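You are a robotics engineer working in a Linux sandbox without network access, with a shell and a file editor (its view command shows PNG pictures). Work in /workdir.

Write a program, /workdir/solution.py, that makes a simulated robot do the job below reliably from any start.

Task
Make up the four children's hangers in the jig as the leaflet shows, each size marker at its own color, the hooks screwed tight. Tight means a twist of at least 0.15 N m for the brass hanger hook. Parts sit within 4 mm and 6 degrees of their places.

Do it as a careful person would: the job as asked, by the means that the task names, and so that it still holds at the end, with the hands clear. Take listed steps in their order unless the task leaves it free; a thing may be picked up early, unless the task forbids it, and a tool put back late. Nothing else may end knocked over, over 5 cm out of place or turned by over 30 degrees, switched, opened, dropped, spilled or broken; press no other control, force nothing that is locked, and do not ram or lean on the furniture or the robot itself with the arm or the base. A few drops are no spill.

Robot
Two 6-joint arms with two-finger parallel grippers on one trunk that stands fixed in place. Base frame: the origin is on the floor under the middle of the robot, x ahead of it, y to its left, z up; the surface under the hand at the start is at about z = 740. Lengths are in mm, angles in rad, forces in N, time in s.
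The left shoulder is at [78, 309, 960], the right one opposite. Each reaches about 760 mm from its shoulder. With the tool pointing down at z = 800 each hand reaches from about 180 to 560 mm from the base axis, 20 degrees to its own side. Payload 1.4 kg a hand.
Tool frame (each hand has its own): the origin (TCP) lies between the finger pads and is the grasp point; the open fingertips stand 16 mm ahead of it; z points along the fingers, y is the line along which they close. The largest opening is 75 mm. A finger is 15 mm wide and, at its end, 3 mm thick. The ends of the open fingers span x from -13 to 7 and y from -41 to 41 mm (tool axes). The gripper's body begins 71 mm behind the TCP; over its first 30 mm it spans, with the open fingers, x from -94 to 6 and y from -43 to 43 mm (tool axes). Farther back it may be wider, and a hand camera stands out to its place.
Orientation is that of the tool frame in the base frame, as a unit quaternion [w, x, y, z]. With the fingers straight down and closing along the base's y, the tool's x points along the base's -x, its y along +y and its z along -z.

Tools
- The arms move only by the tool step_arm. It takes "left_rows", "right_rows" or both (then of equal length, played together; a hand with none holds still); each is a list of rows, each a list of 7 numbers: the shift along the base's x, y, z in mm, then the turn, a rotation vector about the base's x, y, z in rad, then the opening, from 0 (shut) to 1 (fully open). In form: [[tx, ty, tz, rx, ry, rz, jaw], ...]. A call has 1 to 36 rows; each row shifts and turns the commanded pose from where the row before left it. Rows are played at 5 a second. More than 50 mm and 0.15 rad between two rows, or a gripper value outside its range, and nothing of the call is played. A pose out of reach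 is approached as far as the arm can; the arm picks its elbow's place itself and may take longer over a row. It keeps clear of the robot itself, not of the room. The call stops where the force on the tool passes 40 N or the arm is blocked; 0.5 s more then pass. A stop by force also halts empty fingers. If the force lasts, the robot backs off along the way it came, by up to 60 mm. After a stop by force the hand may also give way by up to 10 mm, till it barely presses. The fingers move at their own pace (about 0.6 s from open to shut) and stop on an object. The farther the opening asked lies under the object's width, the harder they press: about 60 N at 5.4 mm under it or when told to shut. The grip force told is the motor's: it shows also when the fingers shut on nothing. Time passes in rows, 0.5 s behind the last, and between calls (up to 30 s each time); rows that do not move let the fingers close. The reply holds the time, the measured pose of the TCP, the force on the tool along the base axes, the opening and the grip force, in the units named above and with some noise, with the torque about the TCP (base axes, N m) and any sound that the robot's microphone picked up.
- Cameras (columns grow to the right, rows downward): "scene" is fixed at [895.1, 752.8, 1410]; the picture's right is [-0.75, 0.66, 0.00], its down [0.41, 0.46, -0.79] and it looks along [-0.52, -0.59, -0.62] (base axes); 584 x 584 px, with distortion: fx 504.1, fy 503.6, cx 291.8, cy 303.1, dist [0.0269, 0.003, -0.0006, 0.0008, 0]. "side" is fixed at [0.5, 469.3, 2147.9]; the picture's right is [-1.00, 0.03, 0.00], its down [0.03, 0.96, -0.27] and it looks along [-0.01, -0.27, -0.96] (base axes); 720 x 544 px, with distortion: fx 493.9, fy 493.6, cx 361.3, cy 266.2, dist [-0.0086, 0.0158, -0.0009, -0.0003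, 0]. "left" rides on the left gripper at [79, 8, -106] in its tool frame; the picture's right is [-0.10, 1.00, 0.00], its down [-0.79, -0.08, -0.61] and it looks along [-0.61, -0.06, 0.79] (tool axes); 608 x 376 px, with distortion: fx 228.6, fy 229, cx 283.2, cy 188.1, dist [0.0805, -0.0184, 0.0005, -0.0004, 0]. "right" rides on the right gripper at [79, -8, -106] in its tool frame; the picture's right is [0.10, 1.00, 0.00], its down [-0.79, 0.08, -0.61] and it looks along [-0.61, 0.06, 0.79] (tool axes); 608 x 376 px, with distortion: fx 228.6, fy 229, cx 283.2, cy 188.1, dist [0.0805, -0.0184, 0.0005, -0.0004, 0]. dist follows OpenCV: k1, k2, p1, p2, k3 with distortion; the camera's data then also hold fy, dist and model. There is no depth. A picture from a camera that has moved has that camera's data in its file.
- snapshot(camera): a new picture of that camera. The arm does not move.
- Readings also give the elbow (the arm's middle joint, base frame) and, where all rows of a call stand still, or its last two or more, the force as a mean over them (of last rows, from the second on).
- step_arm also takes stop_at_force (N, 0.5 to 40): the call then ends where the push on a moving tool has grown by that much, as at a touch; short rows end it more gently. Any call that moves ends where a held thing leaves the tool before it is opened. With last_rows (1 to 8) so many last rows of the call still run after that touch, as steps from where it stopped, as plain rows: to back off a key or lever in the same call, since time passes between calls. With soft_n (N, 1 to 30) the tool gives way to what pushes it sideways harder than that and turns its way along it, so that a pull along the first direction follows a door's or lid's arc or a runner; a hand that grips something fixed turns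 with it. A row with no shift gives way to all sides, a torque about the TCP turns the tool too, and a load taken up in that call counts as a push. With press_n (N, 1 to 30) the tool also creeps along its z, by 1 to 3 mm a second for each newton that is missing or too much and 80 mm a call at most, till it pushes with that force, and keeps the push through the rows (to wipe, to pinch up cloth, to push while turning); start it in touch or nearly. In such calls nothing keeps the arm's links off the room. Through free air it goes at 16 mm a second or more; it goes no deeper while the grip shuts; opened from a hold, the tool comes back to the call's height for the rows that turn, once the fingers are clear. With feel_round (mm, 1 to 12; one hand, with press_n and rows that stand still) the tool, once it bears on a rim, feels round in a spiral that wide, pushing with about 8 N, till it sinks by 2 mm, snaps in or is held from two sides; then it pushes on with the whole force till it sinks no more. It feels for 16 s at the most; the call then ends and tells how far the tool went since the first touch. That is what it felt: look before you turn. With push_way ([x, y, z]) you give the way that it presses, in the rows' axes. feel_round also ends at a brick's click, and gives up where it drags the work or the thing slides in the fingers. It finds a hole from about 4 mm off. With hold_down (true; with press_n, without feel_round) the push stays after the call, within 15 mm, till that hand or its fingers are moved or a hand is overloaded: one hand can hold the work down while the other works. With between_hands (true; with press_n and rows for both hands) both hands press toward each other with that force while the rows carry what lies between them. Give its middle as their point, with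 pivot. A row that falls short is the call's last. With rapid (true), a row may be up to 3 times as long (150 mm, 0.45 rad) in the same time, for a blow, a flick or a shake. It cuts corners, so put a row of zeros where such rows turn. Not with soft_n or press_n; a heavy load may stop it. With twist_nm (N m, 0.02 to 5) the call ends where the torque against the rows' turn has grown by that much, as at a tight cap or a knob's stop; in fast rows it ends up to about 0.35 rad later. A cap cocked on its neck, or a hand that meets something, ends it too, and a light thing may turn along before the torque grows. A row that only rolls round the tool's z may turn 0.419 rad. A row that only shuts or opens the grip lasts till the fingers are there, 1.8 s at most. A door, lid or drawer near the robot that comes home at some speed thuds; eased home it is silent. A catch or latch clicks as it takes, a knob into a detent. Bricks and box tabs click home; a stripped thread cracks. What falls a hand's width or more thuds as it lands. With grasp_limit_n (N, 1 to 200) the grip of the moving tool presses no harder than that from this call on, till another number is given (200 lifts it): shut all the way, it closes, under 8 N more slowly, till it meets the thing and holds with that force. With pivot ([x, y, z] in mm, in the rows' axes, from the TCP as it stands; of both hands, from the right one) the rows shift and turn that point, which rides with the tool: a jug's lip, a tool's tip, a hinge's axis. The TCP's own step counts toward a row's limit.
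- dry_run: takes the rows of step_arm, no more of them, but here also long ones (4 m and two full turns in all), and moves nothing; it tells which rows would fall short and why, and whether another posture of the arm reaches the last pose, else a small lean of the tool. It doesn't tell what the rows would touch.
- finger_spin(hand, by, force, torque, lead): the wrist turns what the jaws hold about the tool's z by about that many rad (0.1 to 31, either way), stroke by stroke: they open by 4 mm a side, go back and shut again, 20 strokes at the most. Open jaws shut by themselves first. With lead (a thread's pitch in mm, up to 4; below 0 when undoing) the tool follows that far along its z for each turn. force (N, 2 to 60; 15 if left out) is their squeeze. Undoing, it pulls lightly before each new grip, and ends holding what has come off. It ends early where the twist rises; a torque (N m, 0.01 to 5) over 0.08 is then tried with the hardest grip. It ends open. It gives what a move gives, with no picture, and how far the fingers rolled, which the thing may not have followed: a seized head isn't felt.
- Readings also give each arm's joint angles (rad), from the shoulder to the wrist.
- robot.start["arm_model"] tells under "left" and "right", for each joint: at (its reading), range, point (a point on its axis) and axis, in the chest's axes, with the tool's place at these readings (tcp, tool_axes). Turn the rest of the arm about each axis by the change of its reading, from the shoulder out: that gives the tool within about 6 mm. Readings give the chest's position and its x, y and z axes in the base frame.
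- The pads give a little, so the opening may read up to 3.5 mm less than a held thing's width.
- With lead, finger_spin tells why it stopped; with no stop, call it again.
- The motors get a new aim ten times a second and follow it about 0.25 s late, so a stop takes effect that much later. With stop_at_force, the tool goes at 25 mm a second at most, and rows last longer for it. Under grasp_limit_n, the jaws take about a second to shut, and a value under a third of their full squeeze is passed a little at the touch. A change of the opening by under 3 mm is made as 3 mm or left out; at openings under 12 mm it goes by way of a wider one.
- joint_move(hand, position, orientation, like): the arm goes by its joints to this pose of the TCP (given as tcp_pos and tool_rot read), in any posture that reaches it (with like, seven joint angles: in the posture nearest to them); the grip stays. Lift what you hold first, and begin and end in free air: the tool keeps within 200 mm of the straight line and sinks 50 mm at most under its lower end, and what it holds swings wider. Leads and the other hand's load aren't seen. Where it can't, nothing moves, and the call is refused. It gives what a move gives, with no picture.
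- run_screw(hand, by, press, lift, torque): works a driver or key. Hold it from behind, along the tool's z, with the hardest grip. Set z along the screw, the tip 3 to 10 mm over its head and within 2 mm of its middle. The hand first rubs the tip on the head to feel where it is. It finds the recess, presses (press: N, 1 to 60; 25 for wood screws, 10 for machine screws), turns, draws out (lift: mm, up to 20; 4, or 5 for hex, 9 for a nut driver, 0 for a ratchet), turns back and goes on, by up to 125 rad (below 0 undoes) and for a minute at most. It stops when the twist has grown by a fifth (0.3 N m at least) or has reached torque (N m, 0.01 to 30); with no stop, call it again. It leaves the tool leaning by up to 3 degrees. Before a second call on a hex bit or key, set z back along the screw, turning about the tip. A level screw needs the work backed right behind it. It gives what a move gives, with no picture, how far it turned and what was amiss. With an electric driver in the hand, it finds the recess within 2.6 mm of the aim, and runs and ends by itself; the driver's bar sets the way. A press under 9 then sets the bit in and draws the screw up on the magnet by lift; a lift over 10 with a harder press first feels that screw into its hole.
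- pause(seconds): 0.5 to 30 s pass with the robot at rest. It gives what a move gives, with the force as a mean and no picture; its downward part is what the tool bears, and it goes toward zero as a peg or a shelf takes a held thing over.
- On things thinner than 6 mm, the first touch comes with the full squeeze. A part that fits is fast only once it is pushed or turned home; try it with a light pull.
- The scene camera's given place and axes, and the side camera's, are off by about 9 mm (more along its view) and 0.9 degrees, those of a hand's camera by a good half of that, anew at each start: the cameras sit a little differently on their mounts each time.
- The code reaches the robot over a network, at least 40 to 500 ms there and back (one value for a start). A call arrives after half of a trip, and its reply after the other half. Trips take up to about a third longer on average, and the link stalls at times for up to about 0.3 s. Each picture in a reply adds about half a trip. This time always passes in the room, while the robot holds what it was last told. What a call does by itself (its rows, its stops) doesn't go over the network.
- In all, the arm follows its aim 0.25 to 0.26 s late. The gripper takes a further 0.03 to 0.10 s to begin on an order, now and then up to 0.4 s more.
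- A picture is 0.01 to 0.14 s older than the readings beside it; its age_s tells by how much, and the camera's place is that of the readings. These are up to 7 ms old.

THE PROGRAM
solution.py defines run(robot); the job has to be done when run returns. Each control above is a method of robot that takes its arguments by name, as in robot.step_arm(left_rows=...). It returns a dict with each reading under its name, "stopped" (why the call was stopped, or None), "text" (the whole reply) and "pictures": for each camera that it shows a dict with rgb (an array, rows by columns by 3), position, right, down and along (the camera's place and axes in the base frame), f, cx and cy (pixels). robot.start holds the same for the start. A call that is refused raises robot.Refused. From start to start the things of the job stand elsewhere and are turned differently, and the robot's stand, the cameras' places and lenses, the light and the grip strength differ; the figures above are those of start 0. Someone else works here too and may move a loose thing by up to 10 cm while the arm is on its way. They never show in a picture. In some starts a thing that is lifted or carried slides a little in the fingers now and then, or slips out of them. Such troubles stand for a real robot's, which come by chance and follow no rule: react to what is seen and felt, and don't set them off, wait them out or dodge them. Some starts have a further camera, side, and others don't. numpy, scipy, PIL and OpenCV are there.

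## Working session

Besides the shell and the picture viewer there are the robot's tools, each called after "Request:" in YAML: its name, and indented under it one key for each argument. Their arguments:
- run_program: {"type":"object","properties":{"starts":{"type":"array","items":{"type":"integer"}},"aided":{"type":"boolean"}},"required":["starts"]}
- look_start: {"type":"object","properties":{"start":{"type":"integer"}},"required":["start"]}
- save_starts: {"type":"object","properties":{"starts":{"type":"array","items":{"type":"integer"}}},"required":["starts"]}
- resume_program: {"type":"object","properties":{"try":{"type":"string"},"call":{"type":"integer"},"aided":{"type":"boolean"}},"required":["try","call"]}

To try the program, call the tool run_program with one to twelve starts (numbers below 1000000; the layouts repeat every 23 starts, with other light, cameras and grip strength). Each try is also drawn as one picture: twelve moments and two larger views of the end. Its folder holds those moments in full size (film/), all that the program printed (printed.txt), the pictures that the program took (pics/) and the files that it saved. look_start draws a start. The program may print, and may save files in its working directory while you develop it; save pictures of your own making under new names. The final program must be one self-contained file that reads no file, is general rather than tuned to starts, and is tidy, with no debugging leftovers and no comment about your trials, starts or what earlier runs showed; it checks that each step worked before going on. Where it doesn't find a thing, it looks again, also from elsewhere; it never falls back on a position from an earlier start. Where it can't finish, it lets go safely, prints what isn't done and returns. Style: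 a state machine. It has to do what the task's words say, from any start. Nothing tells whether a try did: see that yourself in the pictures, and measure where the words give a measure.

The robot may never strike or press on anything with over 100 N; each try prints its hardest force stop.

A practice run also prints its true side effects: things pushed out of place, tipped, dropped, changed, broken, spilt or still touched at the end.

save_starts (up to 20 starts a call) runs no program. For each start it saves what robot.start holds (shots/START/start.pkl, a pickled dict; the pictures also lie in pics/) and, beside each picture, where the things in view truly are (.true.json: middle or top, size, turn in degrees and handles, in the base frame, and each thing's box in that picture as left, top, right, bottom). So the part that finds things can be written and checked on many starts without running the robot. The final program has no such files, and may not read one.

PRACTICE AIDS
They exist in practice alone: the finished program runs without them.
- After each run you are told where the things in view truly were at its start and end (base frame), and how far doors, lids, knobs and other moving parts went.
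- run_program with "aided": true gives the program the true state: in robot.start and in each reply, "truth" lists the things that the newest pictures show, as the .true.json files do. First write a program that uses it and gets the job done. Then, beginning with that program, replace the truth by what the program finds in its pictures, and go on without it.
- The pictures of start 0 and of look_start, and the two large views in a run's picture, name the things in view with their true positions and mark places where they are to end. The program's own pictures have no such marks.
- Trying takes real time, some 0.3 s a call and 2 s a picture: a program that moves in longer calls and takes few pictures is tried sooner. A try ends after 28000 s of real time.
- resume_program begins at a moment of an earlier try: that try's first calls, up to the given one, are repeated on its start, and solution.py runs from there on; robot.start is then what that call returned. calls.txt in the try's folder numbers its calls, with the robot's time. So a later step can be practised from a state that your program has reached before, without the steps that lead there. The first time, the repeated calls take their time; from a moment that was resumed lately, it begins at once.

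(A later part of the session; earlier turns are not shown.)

```bash
cd /workdir && cat src/m_job.py
```

```text
# ======================================================================================
# The job, as a state machine
# ======================================================================================

# Each arm first looks at these y from above, then at (y, yaw, pitch, roll) from many sides.
OVERVIEW = {"left": (520, 380, 230), "right": (-200, -60, 60)}
TOUR = {"left": [(480, 70, 0, 0), (480, 30, 20, 20), (400, -20, -12, -15), (200, -70, 5, -10), (60, -45, 25, 0),
                 (200, -10, -12, 18), (200, 60, 5, 0), (300, 0, 30, 0)],
        "right": [(120, 75, 10, 0), (100, 40, 25, 15), (-60, 25, -12, -18), (-100, 75, 0, 0), (-100, 0, 25, 0),
                  (-200, -20, -10, 18), (-150, -70, 5, 0), (-80, -40, 20, -15)]}
FIXTURES = {"jig": ("left", (0, 400)), "rack": ("left", (250, 800)), "mat": ("right", (-400, 150))}
LAYERS = ("body", "ring", "size marker", "hook")
PATIENCE = 14


class Job:
    """Each state does one step, checks it, and returns the next state. A Setback leads to the state `recover`."""

    def __init__(self, robot):
        self.robot, self.world = robot, World()
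        self.left, self.right = (Arm(robot, hand, self.world) for hand in HANDS)
        self.resume = self.survey
        self.kind = self.slot = self.part = None
        self.attempts, self.given_up, self.inspected = collections.Counter(), set(), set()

    def run(self, state):
        while state:
            try:
                state = state()
            except (Setback, self.robot.Refused) as setback:
                print("Setback: %s." % setback)
                self.attempts["setbacks"] += 1
                if self.attempts["setbacks"] > 6 * PATIENCE:
                    self.resume = self.finish
                state = self.recover if self.attempts["setbacks"] < 7 * PATIENCE else None

    def tires_of(self, what, patience=PATIENCE):
        self.attempts[what] += 1
        return self.attempts[what] > patience

    def nearer_arm(self, point):
        return self.left if point[1] > 40 else self.right

    def survey(self):
        """Look the table over with both hand cameras, calibrate the arms on the fixtures, and find the parts."""
        if self.tires_of("survey", 3):
            return self.finish
        shift = 25 * (self.attempts["survey"] - 1)
        own, views = [], {hand: [] for hand in HANDS}
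        for arm in (self.left, self.right):
            arm.jaws(WIDEST)
            sights = [((420, y), 330, (0, 0, 0)) for y in OVERVIEW[arm.hand]] + [((460, y), 290, angles) for y, *angles in TOUR[arm.hand]]
            for (x, y), distance, angles in sights:
                tool = arm.vantage(np.array([x + shift, y, TABLE]), distance + shift, *np.array(angles) * DEG)
                if tool is not None:
                    own += [arm.look()] * (arm.jaw > 0)
                    arm.travel(tool)
                    if arm.jaw > 0:
                        own.append(arm.look())
                        arm.shut(20)
                    views[arm.hand].append(arm.look())
            arm.park()
        self.take_in(own, views)
        self.left.margin = self.right.margin = 0.06
        self.resume = self.place_jig
        return self.place_jig

    def take_in(self, own, views):
        """Learn from the survey's views, of the hands' own fingers and of the table."""
        world, every = self.world, views["left"] + views["right"]
        for view in own:
            world.rig.learn(view, ["fingers"])
        for name, (hand, within) in FIXTURES.items():
            if not (name in world.rig.fixtures or find_fixture(world, name, views[hand][:3], within) or find_fixture(world, name, views[hand][3:], within)):
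                raise Setback("the %s is not to be seen" % name)
        for view in every:
            world.learn(view)
        world.white = {hand: table_hue(views[hand]) for hand in HANDS}
        world.rig.refresh(every)
        if not read_patches(world, every):
            raise Setback("the colour patches are not to be seen")
        for view in own:
            world.rig.learn(view, ["fingers"])
        for view in every:
            world.learn(view)
        world.rig.refresh(every)
        for y in RACK_SLOTS:
            world.add("body", "rack", world.fixture("rack") @ pose((0, y, PLATE)))
        take_stock(world, [view for view in every if min(view.seen.values(), default=0) > 0.4])
        world.mark_bounds(every)
        trace("survey", world.patches, world.edge, [{k: round(q, 2) for k, q in view.seen.items()} for view in every[::4]])
        trace(" | ".join("%s %s %d %.2f" % (part.kind, part.at.round(), tilt_of(part.pose) / DEG, part.grade) for part in world.parts))

    def place_jig(self):
        if self.attempts["jig"] and not find_again(self.left, "jig") and not self.tires_of("jig unseen", 2):
            raise Setback("the jig is not to be seen")
        goal = better_jig_place(self.world)
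        if goal is None or self.tires_of("jig", 5):
            self.resume = self.choose
            return self.choose
        draw_jig(self.left, goal)
        return self.place_jig

    def needs(self):
        """What is still to be mounted, as (layer, slot), in the leaflet's order and the far slots first."""
        world = self.world
        for layer in range(len(LAYERS)):
            origin = world.fixture("rack")[:3, 3] if layer == 0 else arm_base("left")
            for slot in sorted(range(len(SLOTS)), key=lambda k: -norm(slot_poses(world, k)[0][:3, 3] - origin)):
                stack = world.stack(slot)
                if len(stack) <= layer or not stack[layer].done:
                    yield layer, slot

    def choose(self):
        world = self.world
        need = next((need for need in self.needs() if need[1] not in self.given_up), None)
        if need is None:
            return self.inspect
        layer, self.slot = need
        if self.tires_of(need):
            self.given_up.add(self.slot)
            return self.choose
        self.kind = world.patches[self.slot] if layer == 2 else LAYERS[layer]
        trace("==", self.kind, self.slot, self.attempts[need])
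        if len(world.stack(self.slot)) > layer:
            self.part = world.stack(self.slot)[layer]
            return self.check
        if layer > 0 and is_askew(world, self.slot, 5.0, 3.5) and not self.tires_of(("askew", self.slot), 3):
            return self.align
        goal = slot_poses(world, self.slot)[0][:3, 3] if layer == 0 else arm_base("left")
        self.part = min(world.loose(self.kind), default=None,
                        key=lambda part: norm(part.at - goal) / 100 + part.trials + 3 * (part.grade < SURE) - 2 * (part is self.part))
        return self.seek if self.part is None else self.fetch

    def seek(self):
        """Look for a missing part: first where one was last lost, then all over the table."""
        world, random = self.world, np.random.default_rng(self.attempts["seek"])
        self.attempts["seek"] += 1
        places = [np.r_[x, y, TABLE] + np.r_[random.uniform(-40, 40, 2), 0] for x in (370, 590) for y in (-260, -80, 90, 270, 480)]
        if world.last_loss is not None:
            near = np.r_[world.last_loss[:2], TABLE]
            places = [near] + sorted(places, key=lambda place: norm(place - near))
        known, world.fallen = world.sure_of(self.kind), False
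        for count, place in enumerate(places):
            if count == 1:
                find_again(self.nearer_arm(world.fixture(home_of(self.kind))[:3, 3]), home_of(self.kind))
            take_stock(world, look_round(self.nearer_arm(place), place, 270.0, (-45, 0, 45)), [self.kind], place)
            if world.sure_of(self.kind) > known:
                break
        return self.choose

    def fetch(self):
        """Get the part into the left hand as it is to be mounted, or else bring it a step nearer to that."""
        world, part, slot, left, right = self.world, self.part, self.slot, self.left, self.right
        handy = upright(part) and norm((part.at - arm_base("left"))[:2]) < 530
        take_stock(world, look_round(left if handy else self.nearer_arm(part.at), part.at), [part.kind], part.at)
        if part not in world.parts:
            return self.choose
        if upright(part):
            grip = best_grip(left, part, mounting_grips(part.kind), lambda g: mounting_pose(left, part.kind, g.hold, slot) is not None)
            if grip:
                pick(left, part, grip)
                return self.mount
        grip = best_grip(right, part, offering_grips(part.kind), lambda g: meeting(right, left, part.kind, g.hold, slot) is not None)
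        if grip:
            pick(right, part, grip)
            return self.pass_on
        if carry(part, self.nearer_arm(part.at)):
            part.trials += self.tires_of(("carry", self.kind, slot), 1)
            return self.choose
        return self.make_room

    def make_room(self):
        """The part cannot be taken where it is: draw it nearer, carry a neighbour off, or shove it clear."""
        part, arm = self.part, self.nearer_arm(self.part.at)
        others = [(gap([other.solid], [part.solid], 45.0), other) for other in self.world.loose() if other is not part and other.kind != "body"]
        neighbours = [other for room, other in sorted(others, key=lambda pair: pair[0]) if room < 45]
        if part.kind == "hook" and rake(arm, part) or any(carry(other, arm) for other in neighbours):
            return self.choose
        if part.kind in DISCS and any(shove(hand, part) for hand in either_arm(arm)):
            return self.choose
        raise Setback("there is no way to take the %s" % part.kind)

    def pass_on(self):
        plan = meeting(self.right, self.left, self.kind, self.right.hold, self.slot)
        if plan is None:
            raise Setback("the %s cannot be passed on as it is held" % self.kind)
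        hand_over(self.right, self.left, *plan)
        return self.mount

    def mount(self):
        self.left.make_way(slot_poses(self.world, self.slot)[0][:3, 3])
        {"body": seat_body, "hook": start_hook}.get(self.kind, thread_disc)(self.left, self.slot)
        self.part.grade = 1.0
        return self.screw if self.kind == "hook" else self.check

    def screw(self):
        screw_hook(self.left, self.slot)
        return self.check

    def check(self):
        """Look at the part just mounted. One that is not home counts as loose again; a hook is screwed on."""
        world, part, slot = self.world, self.part, self.slot
        views = look_at_hanger(self.left, slot, (-55, 0, 55) if part.kind in ("body", "hook") else (-45, 45))
        if part.kind == "body":
            seen = measure_hanger(world, slot, views) > 0.35
            part.done = seen and (len(world.stack(slot)) > 1 or not is_askew(world, slot, 2.5 + 0.4 * part.trials, 4.0))
        else:
            measure_on_stud(world, part, views)
            measure_hanger(world, slot, views, IN_SLOT / 2)
            height = measure_on_stud(world, part, views)
            seen = height is not None
            part.done = seen and height < 2.5 and (part.tight or part.kind != "hook")
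        if not seen:
            for gone in world.stack(slot)[world.stack(slot).index(part):]:
                world.lose(gone)
            return self.seek
        if not part.done and part.kind == "hook":
            return self.screw
        if not part.done:
            part.slot, part.trials = None, part.trials + 1
        return self.choose

    def align(self):
        self.part = None
        straighten(self.left, self.slot)
        measure_hanger(self.world, self.slot, look_at_hanger(self.left, self.slot))
        return self.choose

    def inspect(self):
        """Look at each finished hanger once more, and have one straightened that has shifted in its slot."""
        world = self.world
        for self.slot in set(range(len(SLOTS))) - self.given_up - self.inspected:
            if measure_hanger(world, self.slot, look_at_hanger(self.left, self.slot)) < 0.35:
                world.stack(self.slot)[0].done = False
                return self.choose
            if is_askew(world, self.slot, 2.2, 3.0) and not self.tires_of(("inspect", self.slot), 3):
                return self.align
            self.inspected.add(self.slot)
        return self.finish

    def free_hands(self):
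        """Put down what is held, open what is shut on something, and lift the hands."""
        for arm in sorted((self.right, self.left), key=lambda arm: arm.held is not None):
            if arm.held and not self.tires_of(("put down", self.attempts["setbacks"] // 3), 2):
                back_off(arm, 25.0)
                set_down(arm)
            if arm.held:
                put_down_anyhow(arm)
            if arm.jaw == 0:
                arm.jaws(arm.opening + 16)
            if arm.tool[2, 3] < TABLE + 130 or arm.clearance(arm.tool, self.world.solids(), enough=25.0) < 25:
                back_off(arm, max(HOVER, TABLE + 135 - arm.tool[2, 3]))

    def recover(self):
        if self.part:
            self.part.trials += 1
        self.free_hands()
        if self.resume != self.choose:
            return self.resume
        find_again(self.left, "jig")
        return self.seek if self.world.fallen else self.choose

    def finish(self):
        self.resume = self.finish
        self.free_hands()
        self.right.park()
        self.left.park()

    def report(self):
        if not self.world.patches:
            return print("Not done: the jig, the rack and the mat were not all found, so nothing was mounted.")
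        for layer, slot in self.needs():
            print("Not done: the %s at the %s patch." % (LAYERS[layer], self.world.patches[slot]))
        crooked = [slot for slot in self.inspected if is_askew(self.world, slot, 4.0, 6.0)]
        for slot in crooked:
            print("Not done: the hanger at the %s patch does not sit straight." % self.world.patches[slot])
        if not any(self.needs()) and not crooked:
            print("All four hangers are made up.")


def run(robot):
    job = Job(robot)
    job.run(job.survey)
    job.report()
```

Request:
run_program:
  starts: [1,25,20,12]
  aided: true

```text
start 1: the program ran to its end; ended at 2930 s after 1554 calls; force stops 0; side effects: none; picture: runs/024_start1/film.png
truly, at the start (base frame, mm): hanger jig middle [485.0, 210.0, 771.0], turned -12.0 degrees; hanger body middle [470.0, 513.0, 795.0], turned 8.0 degrees; cedar ring middle [518.0, -59.0, 752.0], turned 42.0 degrees; pink size marker middle [491.0, -189.0, 756.0], turned -36.0 degrees; hanger body middle [476.0, 474.0, 795.0], turned 8.0 degrees; cedar ring middle [390.0, -18.0, 752.0], turned 176.0 degrees; yellow size marker middle [510.0, 0.0, 752.0], turned -166.0 degrees; hanger body middle [482.0, 434.0, 795.0], turned 8.0 degrees; cedar ring middle [547.0, -282.0, 752.0], turned -24.0 degrees; green size marker middle [505.0, -230.0, 756.0], turned 99.0 degrees; hanger body middle [488.0, 394.0, 795.0], turned 8.0 degrees; cedar ring middle [384.0, -185.0, 750.0], turned -158.0 degrees; blue size marker middle [506.0, -141.0, 756.0], turned 16.0 degrees; brass hanger hook middle [759.0, -62.0, 745.0], turned 70.0 degrees; brass hanger hook middle [630.0, -58.0, 749.0], turned -69.0 degrees; brass hanger hook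 middle [544.0, -205.0, 753.0], turned 91.0 degrees
truly, at the end (base frame, mm): hanger jig middle [419.0, 190.0, 771.0], turned -88.0 degrees; hanger body middle [416.0, 288.0, 803.0], turned 2.0 degrees; cedar ring middle [420.0, 157.0, 822.0], turned 41.0 degrees; pink size marker middle [415.0, 288.0, 835.0], turned -101.0 degrees; hanger body middle [418.0, 223.0, 803.0], turned 1.0 degrees; cedar ring middle [422.0, 91.0, 822.0], turned 173.0 degrees; yellow size marker middle [418.0, 222.0, 835.0], turned -162.0 degrees; hanger body middle [420.0, 157.0, 803.0], turned 2.0 degrees; cedar ring middle [415.0, 288.0, 822.0], turned 90.0 degrees; green size marker middle [420.0, 157.0, 835.0], turned 24.0 degrees; hanger body middle [422.0, 91.0, 803.0], turned 2.0 degrees; cedar ring middle [418.0, 223.0, 822.0], turned -157.0 degrees; blue size marker middle [422.0, 91.0, 835.0], turned 123.0 degrees; brass hanger hook middle [759.0, -62.0, 745.0], turned 70.0 degrees; brass hanger hook middle [422.0, 91.0, 883.0], turned -177.0 degrees; brass hanger hook middle [420.0, 157.0, 883.0], turned -177.0 degrees
Setback: the blue is not where it was.
Setback: the hook slipped out of the fingers.
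Setback: there is no way to take the hook.
Setback: there is no way to take the hook.
Setback: there is no way to take the hook.
Setback: there is no way to take the hook.
Setback: there is no way to take the hook.
Setback: there is no way to take the hook.
Setback: there is no way to take the hook.
Setback: there is no way to take the hook.
Setback: there is no way to take the hook.
Not done: the hook at the pink patch.

start 25: the program ran to its end; ended at 3009 s after 1458 calls; force stops 0; side effects: none; picture: runs/024_start25/film.png
truly, at the start (base frame, mm): hanger jig middle [462.0, 193.0, 771.0], turned -9.0 degrees; hanger body middle [428.0, 462.0, 795.0], turned -3.0 degrees; cedar ring middle [344.0, -81.0, 752.0], turned 164.0 degrees; pink size marker middle [485.0, -191.0, 756.0], turned 101.0 degrees; hanger body middle [425.0, 422.0, 795.0], turned -3.0 degrees; cedar ring middle [499.0, -46.0, 749.0], turned 36.0 degrees; yellow size marker middle [475.0, -114.0, 756.0], turned 124.0 degrees; hanger body middle [423.0, 382.0, 795.0], turned -3.0 degrees; cedar ring middle [485.0, -270.0, 752.0], turned -78.0 degrees; green size marker middle [423.0, -267.0, 756.0], turned 64.0 degrees; hanger body middle [421.0, 342.0, 795.0], turned -3.0 degrees; cedar ring middle [329.0, -194.0, 749.0], turned -99.0 degrees; blue size marker middle [395.0, -160.0, 756.0], turned 45.0 degrees; brass hanger hook middle [557.0, -55.0, 750.0], turned 152.0 degrees; brass hanger hook middle [572.0, -140.0, 745.0], turned 168.0 degrees; brass hanger hook middle [518.0, -228.0, 788.0], turned 0.0 degrees
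truly, at the end (base frame, mm): hanger jig middle [407.0, 138.0, 771.0], turned 51.0 degrees; hanger body middle [469.0, 215.0, 803.0], turned -39.0 degrees; cedar ring middle [469.0, 214.0, 822.0], turned -145.0 degrees; pink size marker middle [343.0, 61.0, 835.0], turned 33.0 degrees; hanger body middle [428.0, 164.0, 803.0], turned -39.0 degrees; cedar ring middle [428.0, 164.0, 822.0], turned 79.0 degrees; yellow size marker middle [386.0, 112.0, 835.0], turned 143.0 degrees; hanger body middle [386.0, 112.0, 803.0], turned -39.0 degrees; cedar ring middle [344.0, 60.0, 823.0], turned 7.0 degrees; green size marker middle [428.0, 164.0, 835.0], turned 74.0 degrees; hanger body middle [344.0, 61.0, 803.0], turned -39.0 degrees; cedar ring middle [386.0, 112.0, 822.0], turned -84.0 degrees; blue size marker middle [469.0, 215.0, 835.0], turned 98.0 degrees; brass hanger hook middle [469.0, 215.0, 883.0], turned 139.0 degrees; brass hanger hook middle [427.0, 164.0, 883.0], turned 142.0 degrees; brass hanger hook middle [386.0, 112.0, 883.0], turned 141.0 degrees
All four hangers are made up.

start 20: the program ran to its end; ended at 3038 s after 1494 calls; force stops 0; side effects: none; picture: runs/024_start20/film.png
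truly, at the start (base frame, mm): hanger jig middle [437.0, 157.0, 771.0], turned 177.0 degrees; hanger body middle [427.0, 509.0, 795.0], turned 24.0 degrees; cedar ring middle [559.0, -168.0, 750.0], turned -75.0 degrees; pink size marker middle [414.0, -118.0, 756.0], turned 68.0 degrees; hanger body middle [443.0, 473.0, 795.0], turned 24.0 degrees; cedar ring middle [436.0, -245.0, 749.0], turned 25.0 degrees; yellow size marker middle [421.0, 3.0, 756.0], turned -167.0 degrees; hanger body middle [460.0, 436.0, 795.0], turned 24.0 degrees; cedar ring middle [337.0, -123.0, 750.0], turned 148.0 degrees; green size marker middle [417.0, -179.0, 756.0], turned -11.0 degrees; hanger body middle [476.0, 400.0, 795.0], turned 24.0 degrees; cedar ring middle [330.0, -238.0, 749.0], turned -23.0 degrees; blue size marker middle [481.0, -74.0, 756.0], turned 97.0 degrees; brass hanger hook middle [551.0, 32.0, 750.0], turned 51.0 degrees; brass hanger hook middle [586.0, -42.0, 745.0], turned 19.0 degrees; brass hanger hook middle [502.0, -119.0, 753.0], turned 82.0 degrees
truly, at the end (base frame, mm): hanger jig middle [398.0, 170.0, 771.0], turned -147.0 degrees; hanger body middle [481.0, 224.0, 803.0], turned -57.0 degrees; cedar ring middle [315.0, 115.0, 822.0], turned -40.0 degrees; pink size marker middle [480.0, 224.0, 835.0], turned 97.0 degrees; hanger body middle [426.0, 188.0, 803.0], turned -57.0 degrees; cedar ring middle [371.0, 152.0, 822.0], turned -39.0 degrees; yellow size marker middle [426.0, 187.0, 835.0], turned -155.0 degrees; hanger body middle [370.0, 152.0, 803.0], turned -57.0 degrees; cedar ring middle [481.0, 225.0, 822.0], turned 177.0 degrees; green size marker middle [370.0, 152.0, 835.0], turned 24.0 degrees; hanger body middle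 [315.0, 116.0, 803.0], turned -58.0 degrees; cedar ring middle [425.0, 188.0, 822.0], turned -3.0 degrees; blue size marker middle [315.0, 115.0, 835.0], turned 80.0 degrees; brass hanger hook middle [370.0, 152.0, 883.0], turned 123.0 degrees; brass hanger hook middle [425.0, 188.0, 883.0], turned 123.0 degrees; brass hanger hook middle [481.0, 224.0, 883.0], turned 123.0 degrees
Setback: the fingers missed the hook.
All four hangers are made up.

start 12: the program ran to its end; ended at 2875 s after 1392 calls; force stops 0; side effects: none; picture: runs/024_start12/film.png
truly, at the start (base frame, mm): hanger jig middle [404.0, 251.0, 771.0], turned 168.0 degrees; hanger body middle [429.0, 604.0, 795.0], turned 2.0 degrees; cedar ring middle [364.0, 93.0, 751.0], turned -29.0 degrees; pink size marker middle [502.0, -111.0, 756.0], turned -71.0 degrees; hanger body middle [430.0, 564.0, 795.0], turned 2.0 degrees; cedar ring middle [407.0, -32.0, 752.0], turned 87.0 degrees; yellow size marker middle [435.0, 83.0, 756.0], turned -60.0 degrees; hanger body middle [432.0, 524.0, 795.0], turned 2.0 degrees; cedar ring middle [355.0, -80.0, 752.0], turned -172.0 degrees; green size marker middle [460.0, -127.0, 756.0], turned -117.0 degrees; hanger body middle [434.0, 484.0, 795.0], turned 2.0 degrees; cedar ring middle [348.0, -158.0, 752.0], turned 102.0 degrees; blue size marker middle [469.0, -12.0, 756.0], turned 34.0 degrees; brass hanger hook middle [606.0, 90.0, 745.0], turned 23.0 degrees; brass hanger hook middle [585.0, 30.0, 749.0], turned -69.0 degrees; brass hanger hook middle [518.0, -78.0, 788.0], turned 0.0 degrees
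truly, at the end (base frame, mm): hanger jig middle [387.0, 284.0, 771.0], turned 115.0 degrees; hanger body middle [344.0, 374.0, 803.0], turned 25.0 degrees; cedar ring middle [429.0, 195.0, 822.0], turned 1.0 degrees; pink size marker middle [429.0, 195.0, 835.0], turned 85.0 degrees; hanger body middle [373.0, 314.0, 803.0], turned 25.0 degrees; cedar ring middle [374.0, 314.0, 822.0], turned -179.0 degrees; yellow size marker middle [401.0, 255.0, 835.0], turned -32.0 degrees; hanger body middle [401.0, 254.0, 803.0], turned 25.0 degrees; cedar ring middle [400.0, 254.0, 822.0], turned -78.0 degrees; green size marker middle [373.0, 314.0, 835.0], turned -31.0 degrees; hanger body middle [429.0, 195.0, 803.0], turned 25.0 degrees; cedar ring middle [344.0, 374.0, 822.0], turned 180.0 degrees; blue size marker middle [344.0, 373.0, 835.0], turned 152.0 degrees; brass hanger hook middle [372.0, 314.0, 883.0], turned -155.0 degrees; brass hanger hook middle [344.0, 373.0, 883.0], turned -159.0 degrees; brass hanger hook middle [401.0, 254.0, 883.0], turned -155.0 degrees
Setback: the pink is not where it was.
Setback: the hook slipped out of the fingers.
All four hangers are made up.
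```

```bash
cd /workdir && grep -n "Setback\|==" runs/024_start1/trace.txt | tail -40; tail -60 runs/024_start1/trace.txt | cut -c1-220
```

```text
45: 112 == body 3 1
62: 145 == body 2 1
79: 181 == body 1 1
95: 215 == body 0 1
110: 252 == ring 3 1
122: 279 == ring 3 2
156: 348 == ring 2 1
181: 382 == ring 1 1
193: 412 == ring 1 2
216: 446 == ring 0 1
231: 471 == ring 0 2
254: 506 == blue 3 1
266: 521 == blue 3 2
274: 526 == blue 3 3
288: 553 == blue 3 4
323: 619 == green 2 1
337: 648 == green 2 2
360: 684 == yellow 1 1
372: 712 == yellow 1 2
395: 747 == pink 0 1
408: 771 == pink 0 2
431: 807 == hook 3 1
443: 834 == hook 3 2
448: 838 == hook 3 3
460: 866 == hook 3 4
495: 998 == hook 2 1
511:1097 == hook 2 2
519:1111 == hook 2 3
527:1126 == hook 2 4
535:1141 == hook 2 5
543:1156 == hook 2 6
551:1171 == hook 2 7
557:1175 == hook 2 8
607:1342 == hook 1 1
612:1346 == hook 1 2
655:1502 == hook 0 1
663:1517 == hook 0 2
671:1532 == hook 0 3
679:1547 == hook 0 4
1375   other hand 0.47 [-0.7 4.4 -0.5]
1375   from the side 0.50 [ 2.2 1.7 0.1 -2.5 0.3 0.7]
1376 STATE mount 2538 cpu 216
1378   load hook 2.80 ((0.57 [-0.2 0.6 -0.1 -0.4 0.5 0.3]) (0.49 [ 1.2 0.5 -2.8 -0.7 2.8 3.3])) 2
1378    merits (0.66 0.41)
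1378   close 1 0.74 0.74
1384    feel 5.00 2.85 8.80
1384   hop [0 0] 2.85 [-1.1 -0.6 -2.9] [ 3.3 -1.8 8.9]
1387   lift test 8.53 5.62 9.38
1390 STATE screw 2562 cpu 216
1397   stroke 0 67 -155 0.06 [-1.1 0.4 3. ] [ 0.4 2.2 -1.1]
1405   stroke 1 92 -180 0.02 [ 1.5 -1. 3.8] [ 0.3 2.1 -0.9]
1413   stroke 2 93 -180 0.05 [1.6 0. 3.4] [ 0.7 1.8 -1.9]
1420   stroke 3 93 -180 0.02 [ 3.3 -0.6 4.1] [ 0.6 2.1 -1.1]
1428   stroke 4 93 -180 0.02 [-1.8 -0.6 2.1] [ 1.1 2.8 -0.9]
1435   stroke 5 92 -180 0.06 [ 0.4 -0.2 1.4] [ 1.3 1.6 -1.3]
1441   stroke 6 92 -180 0.05 [ 2.1 -1.5 4. ] [ 0.7 2. -1. ]
1449   stroke 7 92 -180 0.03 [ 0.1 -1.2 2.4] [ 0.7 0.9 -0.4]
1457   stroke 8 93 -180 0.04 [ 0.5 -0.7 5.3] [1.1 1.9 0.2]
1464   stroke 9 93 -180 0.03 [0.3 0.5 0.3] [ 0.8 1.5 -0.3]
1472   stroke 10 92 -180 0.08 [ 2.1 -0.3 4. ] [ 0.8 1.9 -0.6]
1479   stopped left stopped in row 9 (left hand): the torque grew by the amount asked; the commanded pose is now the measured one
1493    twist (0.00 0.10 0.18 0.22 0.22 0.24 0.26 0.34) 0.04
1493   stroke 11 92 -79 0.38 [1.4 0. 1.7] [-2.1 0.8 -0.5]
1496 STATE check 2780 cpu 217
1502   on stud hook 0.59 [-0.1 0.7 -0. ]
1502   hanger 1 0.66 moved [-0.4 0.7 0.1] off [-0.2 0.1 0.5 -0. -0.1 -0.5]
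1502   on stud hook 0.61 [ 0.3 0.1 -0.1]
1502 STATE choose 2794 cpu 222
1502 == hook 0 1
1502 STATE fetch 2794 cpu 222
1509   stock hook 0.91 [757.1 -69.6 742.2] [-1.7 -1.4 1.2] 95
1509 STATE make_room 2813 cpu 223
1509 SETBACK there is no way to take the hook ()
1509 STATE recover 2813 cpu 223
1517 seen jig ({jig:0.57 rack:1.00 mat:0.79} {jig:0.59 rack:0.89 mat:0.93} {jig:0.66 mat:0.40}) [-0. -0. 0. 0. 0. 0.]
1517 STATE choose 2836 cpu 224
1517 == hook 0 2
1517 STATE fetch 2836 cpu 224
1524   stock hook 0.90 [755.4 -71. 743.4] [ 0.9 0.8 -0.6] 95
1524 STATE make_room 2852 cpu 225
1524 SETBACK there is no way to take the hook ()
1524 STATE recover 2852 cpu 225
1532 seen jig ({jig:0.55 rack:1.00 mat:0.81} {jig:0.54 rack:0.87 mat:0.54} {jig:0.65 mat:0.56}) [-0. 0. 0. 0. 0. 0.]
1532 STATE choose 2874 cpu 226
1532 == hook 0 3
1532 STATE fetch 2874 cpu 226
1539   stock hook 0.85 [756.3 -70.2 742.8] [ 0.4 0.4 -0.3] 95
1539 STATE make_room 2890 cpu 227
1539 SETBACK there is no way to take the hook ()
1539 STATE recover 2890 cpu 227
1547 seen jig ({jig:0.58 rack:1.00 mat:0.80} {jig:0.57 rack:0.86 mat:0.95} {jig:0.63 mat:0.53}) [-0. -0. 0. 0. 0. 0.]
1547 STATE choose 2913 cpu 228
1547 == hook 0 4
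1547 STATE fetch 2913 cpu 228
1554   stock hook 0.90 [756.7 -69.8 742.5] [-0.2 0.3 -0.1] 95
1554 STATE make_room 2930 cpu 229
1554 SETBACK there is no way to take the hook ()
1554 STATE recover 2930 cpu 229
1554 END 2930 cpu 230
```

```bash
cd /workdir && cat src/j_skills.py
```

```text
# ======================================================================================
# Looking closely, picking up, passing on and putting down
# ======================================================================================

AS_TAKEN = np.array([1.5, 0.3, 0.5, 0.7 * DEG, 1.5 * DEG, 0.7 * DEG])
SLID = np.array([5, 0.5, 5, 3 * DEG, 12 * DEG, 3 * DEG])


def look_round(arm, point, distance=210.0, sides=(-40, 40)):
    """Views of a point from several sides. One that shows no fixture to align it with is tried again from farther off."""
    views = {}
    arm.make_way(point)
    for side in sorted(sides, key=lambda s: abs(wrap(arm.bearing(point) + s * DEG - heading(-arm.tool[:3, 0])))):
        for farther in (0, 100):
            tool = arm.vantage(point, distance + farther, arm.bearing(point) + side * DEG, 8 * DEG)
            if tool is not None and arm.route(tool) is not None:
                arm.travel(tool)
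                view = arm.observe()
                views.setdefault(side, view)
                if max(view.seen.values(), default=0) > 0.38:
                    views[side] = view
                    break
    return list(views.values())


def find_again(arm, name):
    """Measure a fixture where it is believed to be, or else search round there. Tells whether it was seen."""
    before = arm.world.fixture(name)
    views = look_round(arm, before[:3, 3] + EZ * 20, 270.0, (-55, 0, 50))
    trace("seen", name, [view.seen for view in views], show(before, arm.world.fixture(name)))
    if views and np.median([view.seen.get(name, 0) for view in views]) > 0.42:
        return True
    return find_fixture(arm.world, name, views, (before[1, 3] - 150, before[1, 3] + 150))


def look_again(arm, part):
    """Measure a part once more from where the hand is; it has to be about where it was."""
    view = arm.observe()
    spread = SAME_LEVEL / (6 if part.kind == "body" else 1)
    frame, agreed = best_fit(*part.solid, [view], spread, arm.world.solids([part]), (5, 3, 2, 2))
    trace("  again", part.kind, agreed, apply(frame, part.shape.middle) - part.at, view.seen)
    if agreed < (0.25 if part.kind == "hook" else 0.35):
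        raise Setback("the %s is not where it was" % part.kind)
    part.put(shifted(part.pose, apply(frame, part.shape.middle) - part.at) if part.kind in DISCS else frame)


def look_at_load(arm):
    """Measure how the held part sits in the fingers, allowing for its having slid. Gives the view."""
    view = arm.observe()
    view.mask_gripper(2, load=False)
    shape, frame, axes = arm.held.shape, view.tool @ arm.hold, view.tool[:3, :3]
    fits = [fit(shape, frame, [view], AS_TAKEN, (), (4, 3, 2, 2), axes), fit(shape, frame, [view], SLID, (), WIDE_SPANS, axes)]
    if (fits[0][1] or 0) < 0.5:
        starts = [turned_about(frame, view.tool[:3, 3], turn(axes[:, 1] * angle * DEG)) for angle in (-12, 12, -25, 25)]
        starts += [shifted(frame, axes @ shift) for shift in ((6, 0, 0), (-6, 0, 0), (4, 0, 5), (-4, 0, 5))]
        fits += [fit(shape, start, [view], SLID, (), WIDE_SPANS, axes) for start in starts]
    trace("  load", arm.held.kind, arm.opening, [(round(q or 0, 2), show_in(view.tool, frame, f)) for f, q in fits[:2]], len(fits))

    def merit(result):
        """A change that shows little, as one along the camera's sight does, has to fit the better."""
        depths = [np.linalg.norm(apply(at, shape.core) - view.eye, axis=1) for at in (frame, result[0])]
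        return (result[1] or 0) + 0.1 * (result is fits[0]) - 0.045 * min(6.0, np.abs(depths[1] - depths[0]).mean())

    trace("   merits", [merit(result) for result in fits])
    frame, agreed = max(fits, key=merit)
    if (agreed or 0) < 0.3:
        raise Setback("the %s does not sit in the fingers as it should" % arm.held.kind)
    arm.hold = inverse(view.tool) @ frame
    view.load = shape, arm.hold
    view.mask_gripper(3)
    return view


def descend(arm, tool, height, slack=5.5):
    """Come in to a pose, or within `slack` of it; the last piece begins from a corrected place."""
    above = shifted(tool, way_in(tool) * height)
    arm.line(above)
    arm.settle(above, 0.7)
    if arm.push(-way_in(tool) * height, 4.0, rest=1) or apart(arm.tool, tool)[0] > slack:
        raise Setback("something is in the way of the fingers")
    if apart(arm.tool, tool)[0] <= 5.5:
        arm.settle(tool, 0.8, 2)


def grasp(arm, part, grip, frame):
    """Shut the fingers on a part that has this pose, and make sure that they hold it."""
    missed = inverse(arm.tool) @ frame @ grip.local
    arm.shut(SQUEEZE[part.kind])
    trace("  grasp", part.kind, missed[:3, 3], arm.opening, arm.force)
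    if not max(1.8, grip.width - 3.5) < arm.opening < grip.width + 2.5:
        raise Setback("the fingers missed the %s" % part.kind)
    arm.take(part, shifted(grip.hold, missed[:3, 3] * (1, 0, 1)))


def pick(arm, part, grip):
    tool = part.pose @ grip.local
    trace("pick", arm.hand, part.kind, part.at, round(tilt_of(part.pose) / DEG), round(grip.cost, 1), tool[:3, 2], grip.opening)
    arm.make_way(part.at)
    arm.jaws(grip.opening)
    arm.travel(shifted(tool, way_in(tool) * HOVER))
    look_again(arm, part)
    shift = way_out(arm, part, grip, ways_out(arm.world, part))
    if shift is None:
        raise Setback("the %s is caught under a hanger" % part.kind)
    descend(arm, part.pose @ grip.local, 18.0)
    if not grip.firm:
        arm.push(-EZ * 6.0, 3.0, rest=1)
    grasp(arm, part, grip, part.pose)
    if shift.any():
        arm.push(EZ * 2)
        arm.line(shifted(arm.aim, shift), 5.0, rest=1)
        part.put(shifted(part.pose, shift))
    back_off(arm, HOVER if grip.firm else 2 * HOVER)
    if grip.firm:
        look_at_load(arm)


def let_go(arm, anchor, slot=None, spare=14.0):
    part, frame, arm.held = arm.held, arm.tool @ arm.hold, None
    part.put(frame, anchor)
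    part.slot = slot
    arm.jaws(arm.opening + spare)


def back_off(arm, height=HOVER):
    """Lift the hand straight out as far as the arm can; for the rest of the height it is drawn in too."""
    way = way_in(arm.aim)
    straight = max([up for up in np.linspace(0, height, 9) if arm.room(shifted(arm.aim, way * up)) > 0.02], default=0.0)
    above = arm.raised(shifted(arm.aim, way * straight), height - straight) if straight < height else None
    arm.follow([shifted(arm.command, way * straight)] + ([] if above is None else [forward(arm.hand, above)[0]]), 10.0, rest=1)


def set_down(arm, firm=True):
    """Put the held part on a free spot, upright if that can be done, or else back where it was."""
    world, part = arm.world, arm.held
    tool = rack_pose(arm) if part.kind == "body" else None
    if tool is None:
        tool = resting_pose(arm, part, arm.hold, arm.opening + 14, free_spots(world, part, abs(arm.hold[2, 2]) > 0.7))
    if tool is None:
        tool = part.pose @ inverse(arm.hold)
    trace("set down", part.kind, tool[:3, 3], tool[:3, 2], round(tilt_of(tool @ arm.hold) / DEG))
    frame = tool @ arm.hold
    arm.make_way(tool[:3, 3])
    arm.travel(shifted(tool, way_in(tool) * (HOVER if firm else 2 * HOVER)))
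    if firm:
        look_at_load(arm)
        tool = shifted(tool, EZ * (lowest([(part.shape, frame)]) - lowest([(part.shape, tool @ arm.hold)])))
    descend(arm, tool if firm else shifted(tool, EZ * 2), 8.0, 15.0)
    let_go(arm, "mat")
    part.put(at_rest(world, part.kind, part.pose))
    back_off(arm)


def put_down_anyhow(arm):
    """Lower the held part onto whatever is under it; afterwards it has to be looked for."""
    for _ in range(12):
        room = arm.clearance(arm.aim, arm.world.solids(), enough=40.0)
        if room > 2 and arm.room(shifted(arm.aim, -EZ * room)) > 0.02:
            arm.push(-EZ * room, 8.0)
    arm.lose_load()


def either_arm(first):
    return sorted(first.world.arms.values(), key=lambda arm: arm is not first)


def carry(part, preferred):
    """Bring a part to a free spot with one arm or the other. Tells whether there was a way."""
    world = preferred.world
    spots = free_spots(world, part, upright(part))[:5]
    for arm in either_arm(preferred):
        grip = best_grip(arm, part, carrying_grips(world, part), lambda g: resting_pose(arm, part, g.hold, g.opening, spots) is not None)
        if grip:
            arm.make_way(spots[0])
            pick(arm, part, grip)
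            set_down(arm, grip.firm)
            return True
    return False


def other_hand_error(view, arm):
    """The small shift from where the arm's fingers are believed to be to where this view shows them."""
    fingers = Group([(FINGERS[side], pose(EY * side * arm.opening / 2)) for side in (-1, 1)])
    frame, agreed = fit(fingers, arm.tool, [view], np.array([4, 4, 4] + [0.5 * DEG] * 3), [], (8, 5, 3, 2, 2))
    trace("  other hand", agreed, frame[:3, 3] - arm.tool[:3, 3])
    return (frame[:3, 3] - arm.tool[:3, 3]) * ((agreed or 0) > 0.4)


def hand_over(giver, taker, tool, grip):
    """Pass the held part from hand to hand, and measure from the side how the taker has it."""
    part = giver.held
    trace("hand over", tool[:3, 3], tool[:3, 2], (tool @ giver.hold @ grip.local)[:3, 2])
    giver.make_way(tool[:3, 3])
    giver.travel(tool)
    taker.jaws(grip.opening)
    before = giver.tool @ giver.hold @ grip.local @ pose(-EZ * 28)
    taker.travel(before)
    taker.settle(before, 1.0)
    view = look_at_load(giver)
    frame = shifted(giver.tool @ giver.hold, -other_hand_error(view, taker))
    taker.line(frame @ grip.local, 6.0)
    taker.settle(frame @ grip.local, 1.0, 2)
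    grasp(taker, part, grip, frame)
    giver.held = None
    giver.jaws(giver.opening + 22)
    giver.line(giver.aim @ pose(-EZ * 35), 10.0)
    giver.jaws(WIDEST)
    view = giver.observe()
    fingers = shifted(taker.tool, other_hand_error(view, taker))
    frame, agreed = fit(part.shape, fingers @ taker.hold, [view], SLID / 2, hand_solids(taker.hand, fingers, taker.opening), WIDE_SPANS[1:], fingers[:3, :3])
    trace("  from the side", agreed, show_in(fingers, fingers @ taker.hold, frame))
    if (agreed or 0) > 0.4:
        along_pads = difference(np.eye(4), inverse(fingers) @ frame @ inverse(taker.hold)) * (1, 0, 1, 0, 1, 0)
        taker.hold = nudge(np.eye(4), along_pads) @ taker.hold
    giver.park()


def rake(arm, part):
    """Draw a hook that lies beyond reach nearer, with the shut fingers in its loop. Tells whether there was a way."""
    world, base, options = arm.world, arm_base(arm.hand) * (1, 1, 0), []
    centre = apply(part.pose, EZ * LOOP_CENTRE) * (1, 1, 0)
    floor, gap_way = float(world.ground(centre)), unit(part.pose[:3, :3] @ (0.5, 0, -0.87))
    for swing, length in itertools.product(range(-60, 61, 15), (30, 50, 75, 100, 130)):
        way = level(arm.bearing(centre) + math.pi + swing * DEG)
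        track = centre + np.outer(np.linspace(0, length + 8, 12), way)
        gain = norm(centre - base) - norm(track[-1] - base)
        if (world.ground(track, 10) <= floor).all() and gain > 15:
            for pitch, roll in itertools.product((25, 35, 43, 50, 56), (0, 90, -90)):
                tool = pad_at(centre + way * 7, tool_axes(arm.bearing(centre), pitch * DEG) @ turn(EZ * roll * DEG), 0)
                tool[2, 3] += floor + 0.5 - lowest(hand_solids(arm.hand, tool, 0)[:2])
                options.append((pitch / 10 - gain / 20 + 4 * max(0, way @ gap_way - 0.5) + strain(arm, tool), (tool, 0.0, way * length)))
    return sweep_along(arm, part, options)


def shove(arm, part):
    """Push a disc that cannot be taken to where it has more room, best cradled by both fingertips. Tells whether there was a way."""
    world, radius, options = arm.world, part.shape.high[0], []
    things = np.vstack([apply(frame, shape.points) for shape, frame in world.solids([part])])
    tree = cKDTree(things[things[:, 2] > world.ground(things, 1.0) + 1, :2])

    def drawback(point):
        return max(0.0, radius + 25 - tree.query(point[:2])[0]) + 0.1 * norm(point - (world.edge + 130, 0, point[2]))

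    moves = list(itertools.product(np.arange(0, 360, 15) * DEG, (15, 30, 50, 80, 120)))
    stances = [(0, radius), (180, radius)] + [(yaw, 0.0) for yaw in range(0, 360, 45)]
    for (angle, length), whim in zip(moves, whims(part, len(moves))):
        gain, way = drawback(part.at) - drawback(part.at + level(angle) * length), level(angle)
        if gain > 3 and can_slide(world, part, way * length):
            for (yaw, opening), pitch in itertools.product(stances, (0, 15, 30, 42)):
                tool = pad_at(part.at - way * (radius + 8), tool_axes(angle + yaw * DEG, pitch * DEG), 0)
                tool[2, 3] += world.ground(tool[:3, 3], 4.0) + 4.0 - lowest(hand_solids(arm.hand, tool, opening)[:2])
                cost = pitch / 20 - gain / 4 + length / 40 + 3 * (opening == 0) + whim + strain(arm, tool)
                options.append((cost, (tool, opening, way * (length + 7))))
    return sweep_along(arm, part, options)


def sweep_along(arm, part, options):
    """Make the cheapest of these strokes over the ground for which there is room. Tells whether there was one."""
    obstacles = arm.world.keep_out + arm.world.solids([part])

    def extra(option):
        tool, opening, stroke = option
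        cost = crowding(arm, tool, opening, obstacles)
        return cost if cost == np.inf else max(cost, *(crowding(arm, shifted(tool, stroke * k / 4), opening, obstacles, heights=(0,)) for k in (1, 2, 3, 4)))

    best = cheapest(options, extra)
    if best is None:
        return False
    tool, opening, stroke = best
    trace("sweep", part.kind, tool[:3, 3], tool[:3, 2], stroke)
    arm.make_way(part.at)
    arm.jaws(opening)
    arm.travel(shifted(tool, EZ * 30))
    arm.settle(shifted(tool, EZ * 30), 1.0)
    before = part.at
    look_again(arm, part)
    tool = shifted(tool, (part.at - before) * (1, 1, 0))
    arm.line(shifted(tool, EZ * 8))
    arm.settle(shifted(tool, EZ * 8), 0.8)
    arm.line(shifted(tool, -EZ * 2.5), 4.0, rest=1)
    arm.line(shifted(tool, stroke - EZ * 2.5), 6.0, rest=1)
    arm.line(shifted(tool, stroke - unit(stroke) * 6 + EZ * 15), 10.0)
    back_off(arm, 25.0)
    part.put(shifted(part.pose, stroke - unit(stroke) * 7))
    return True
```

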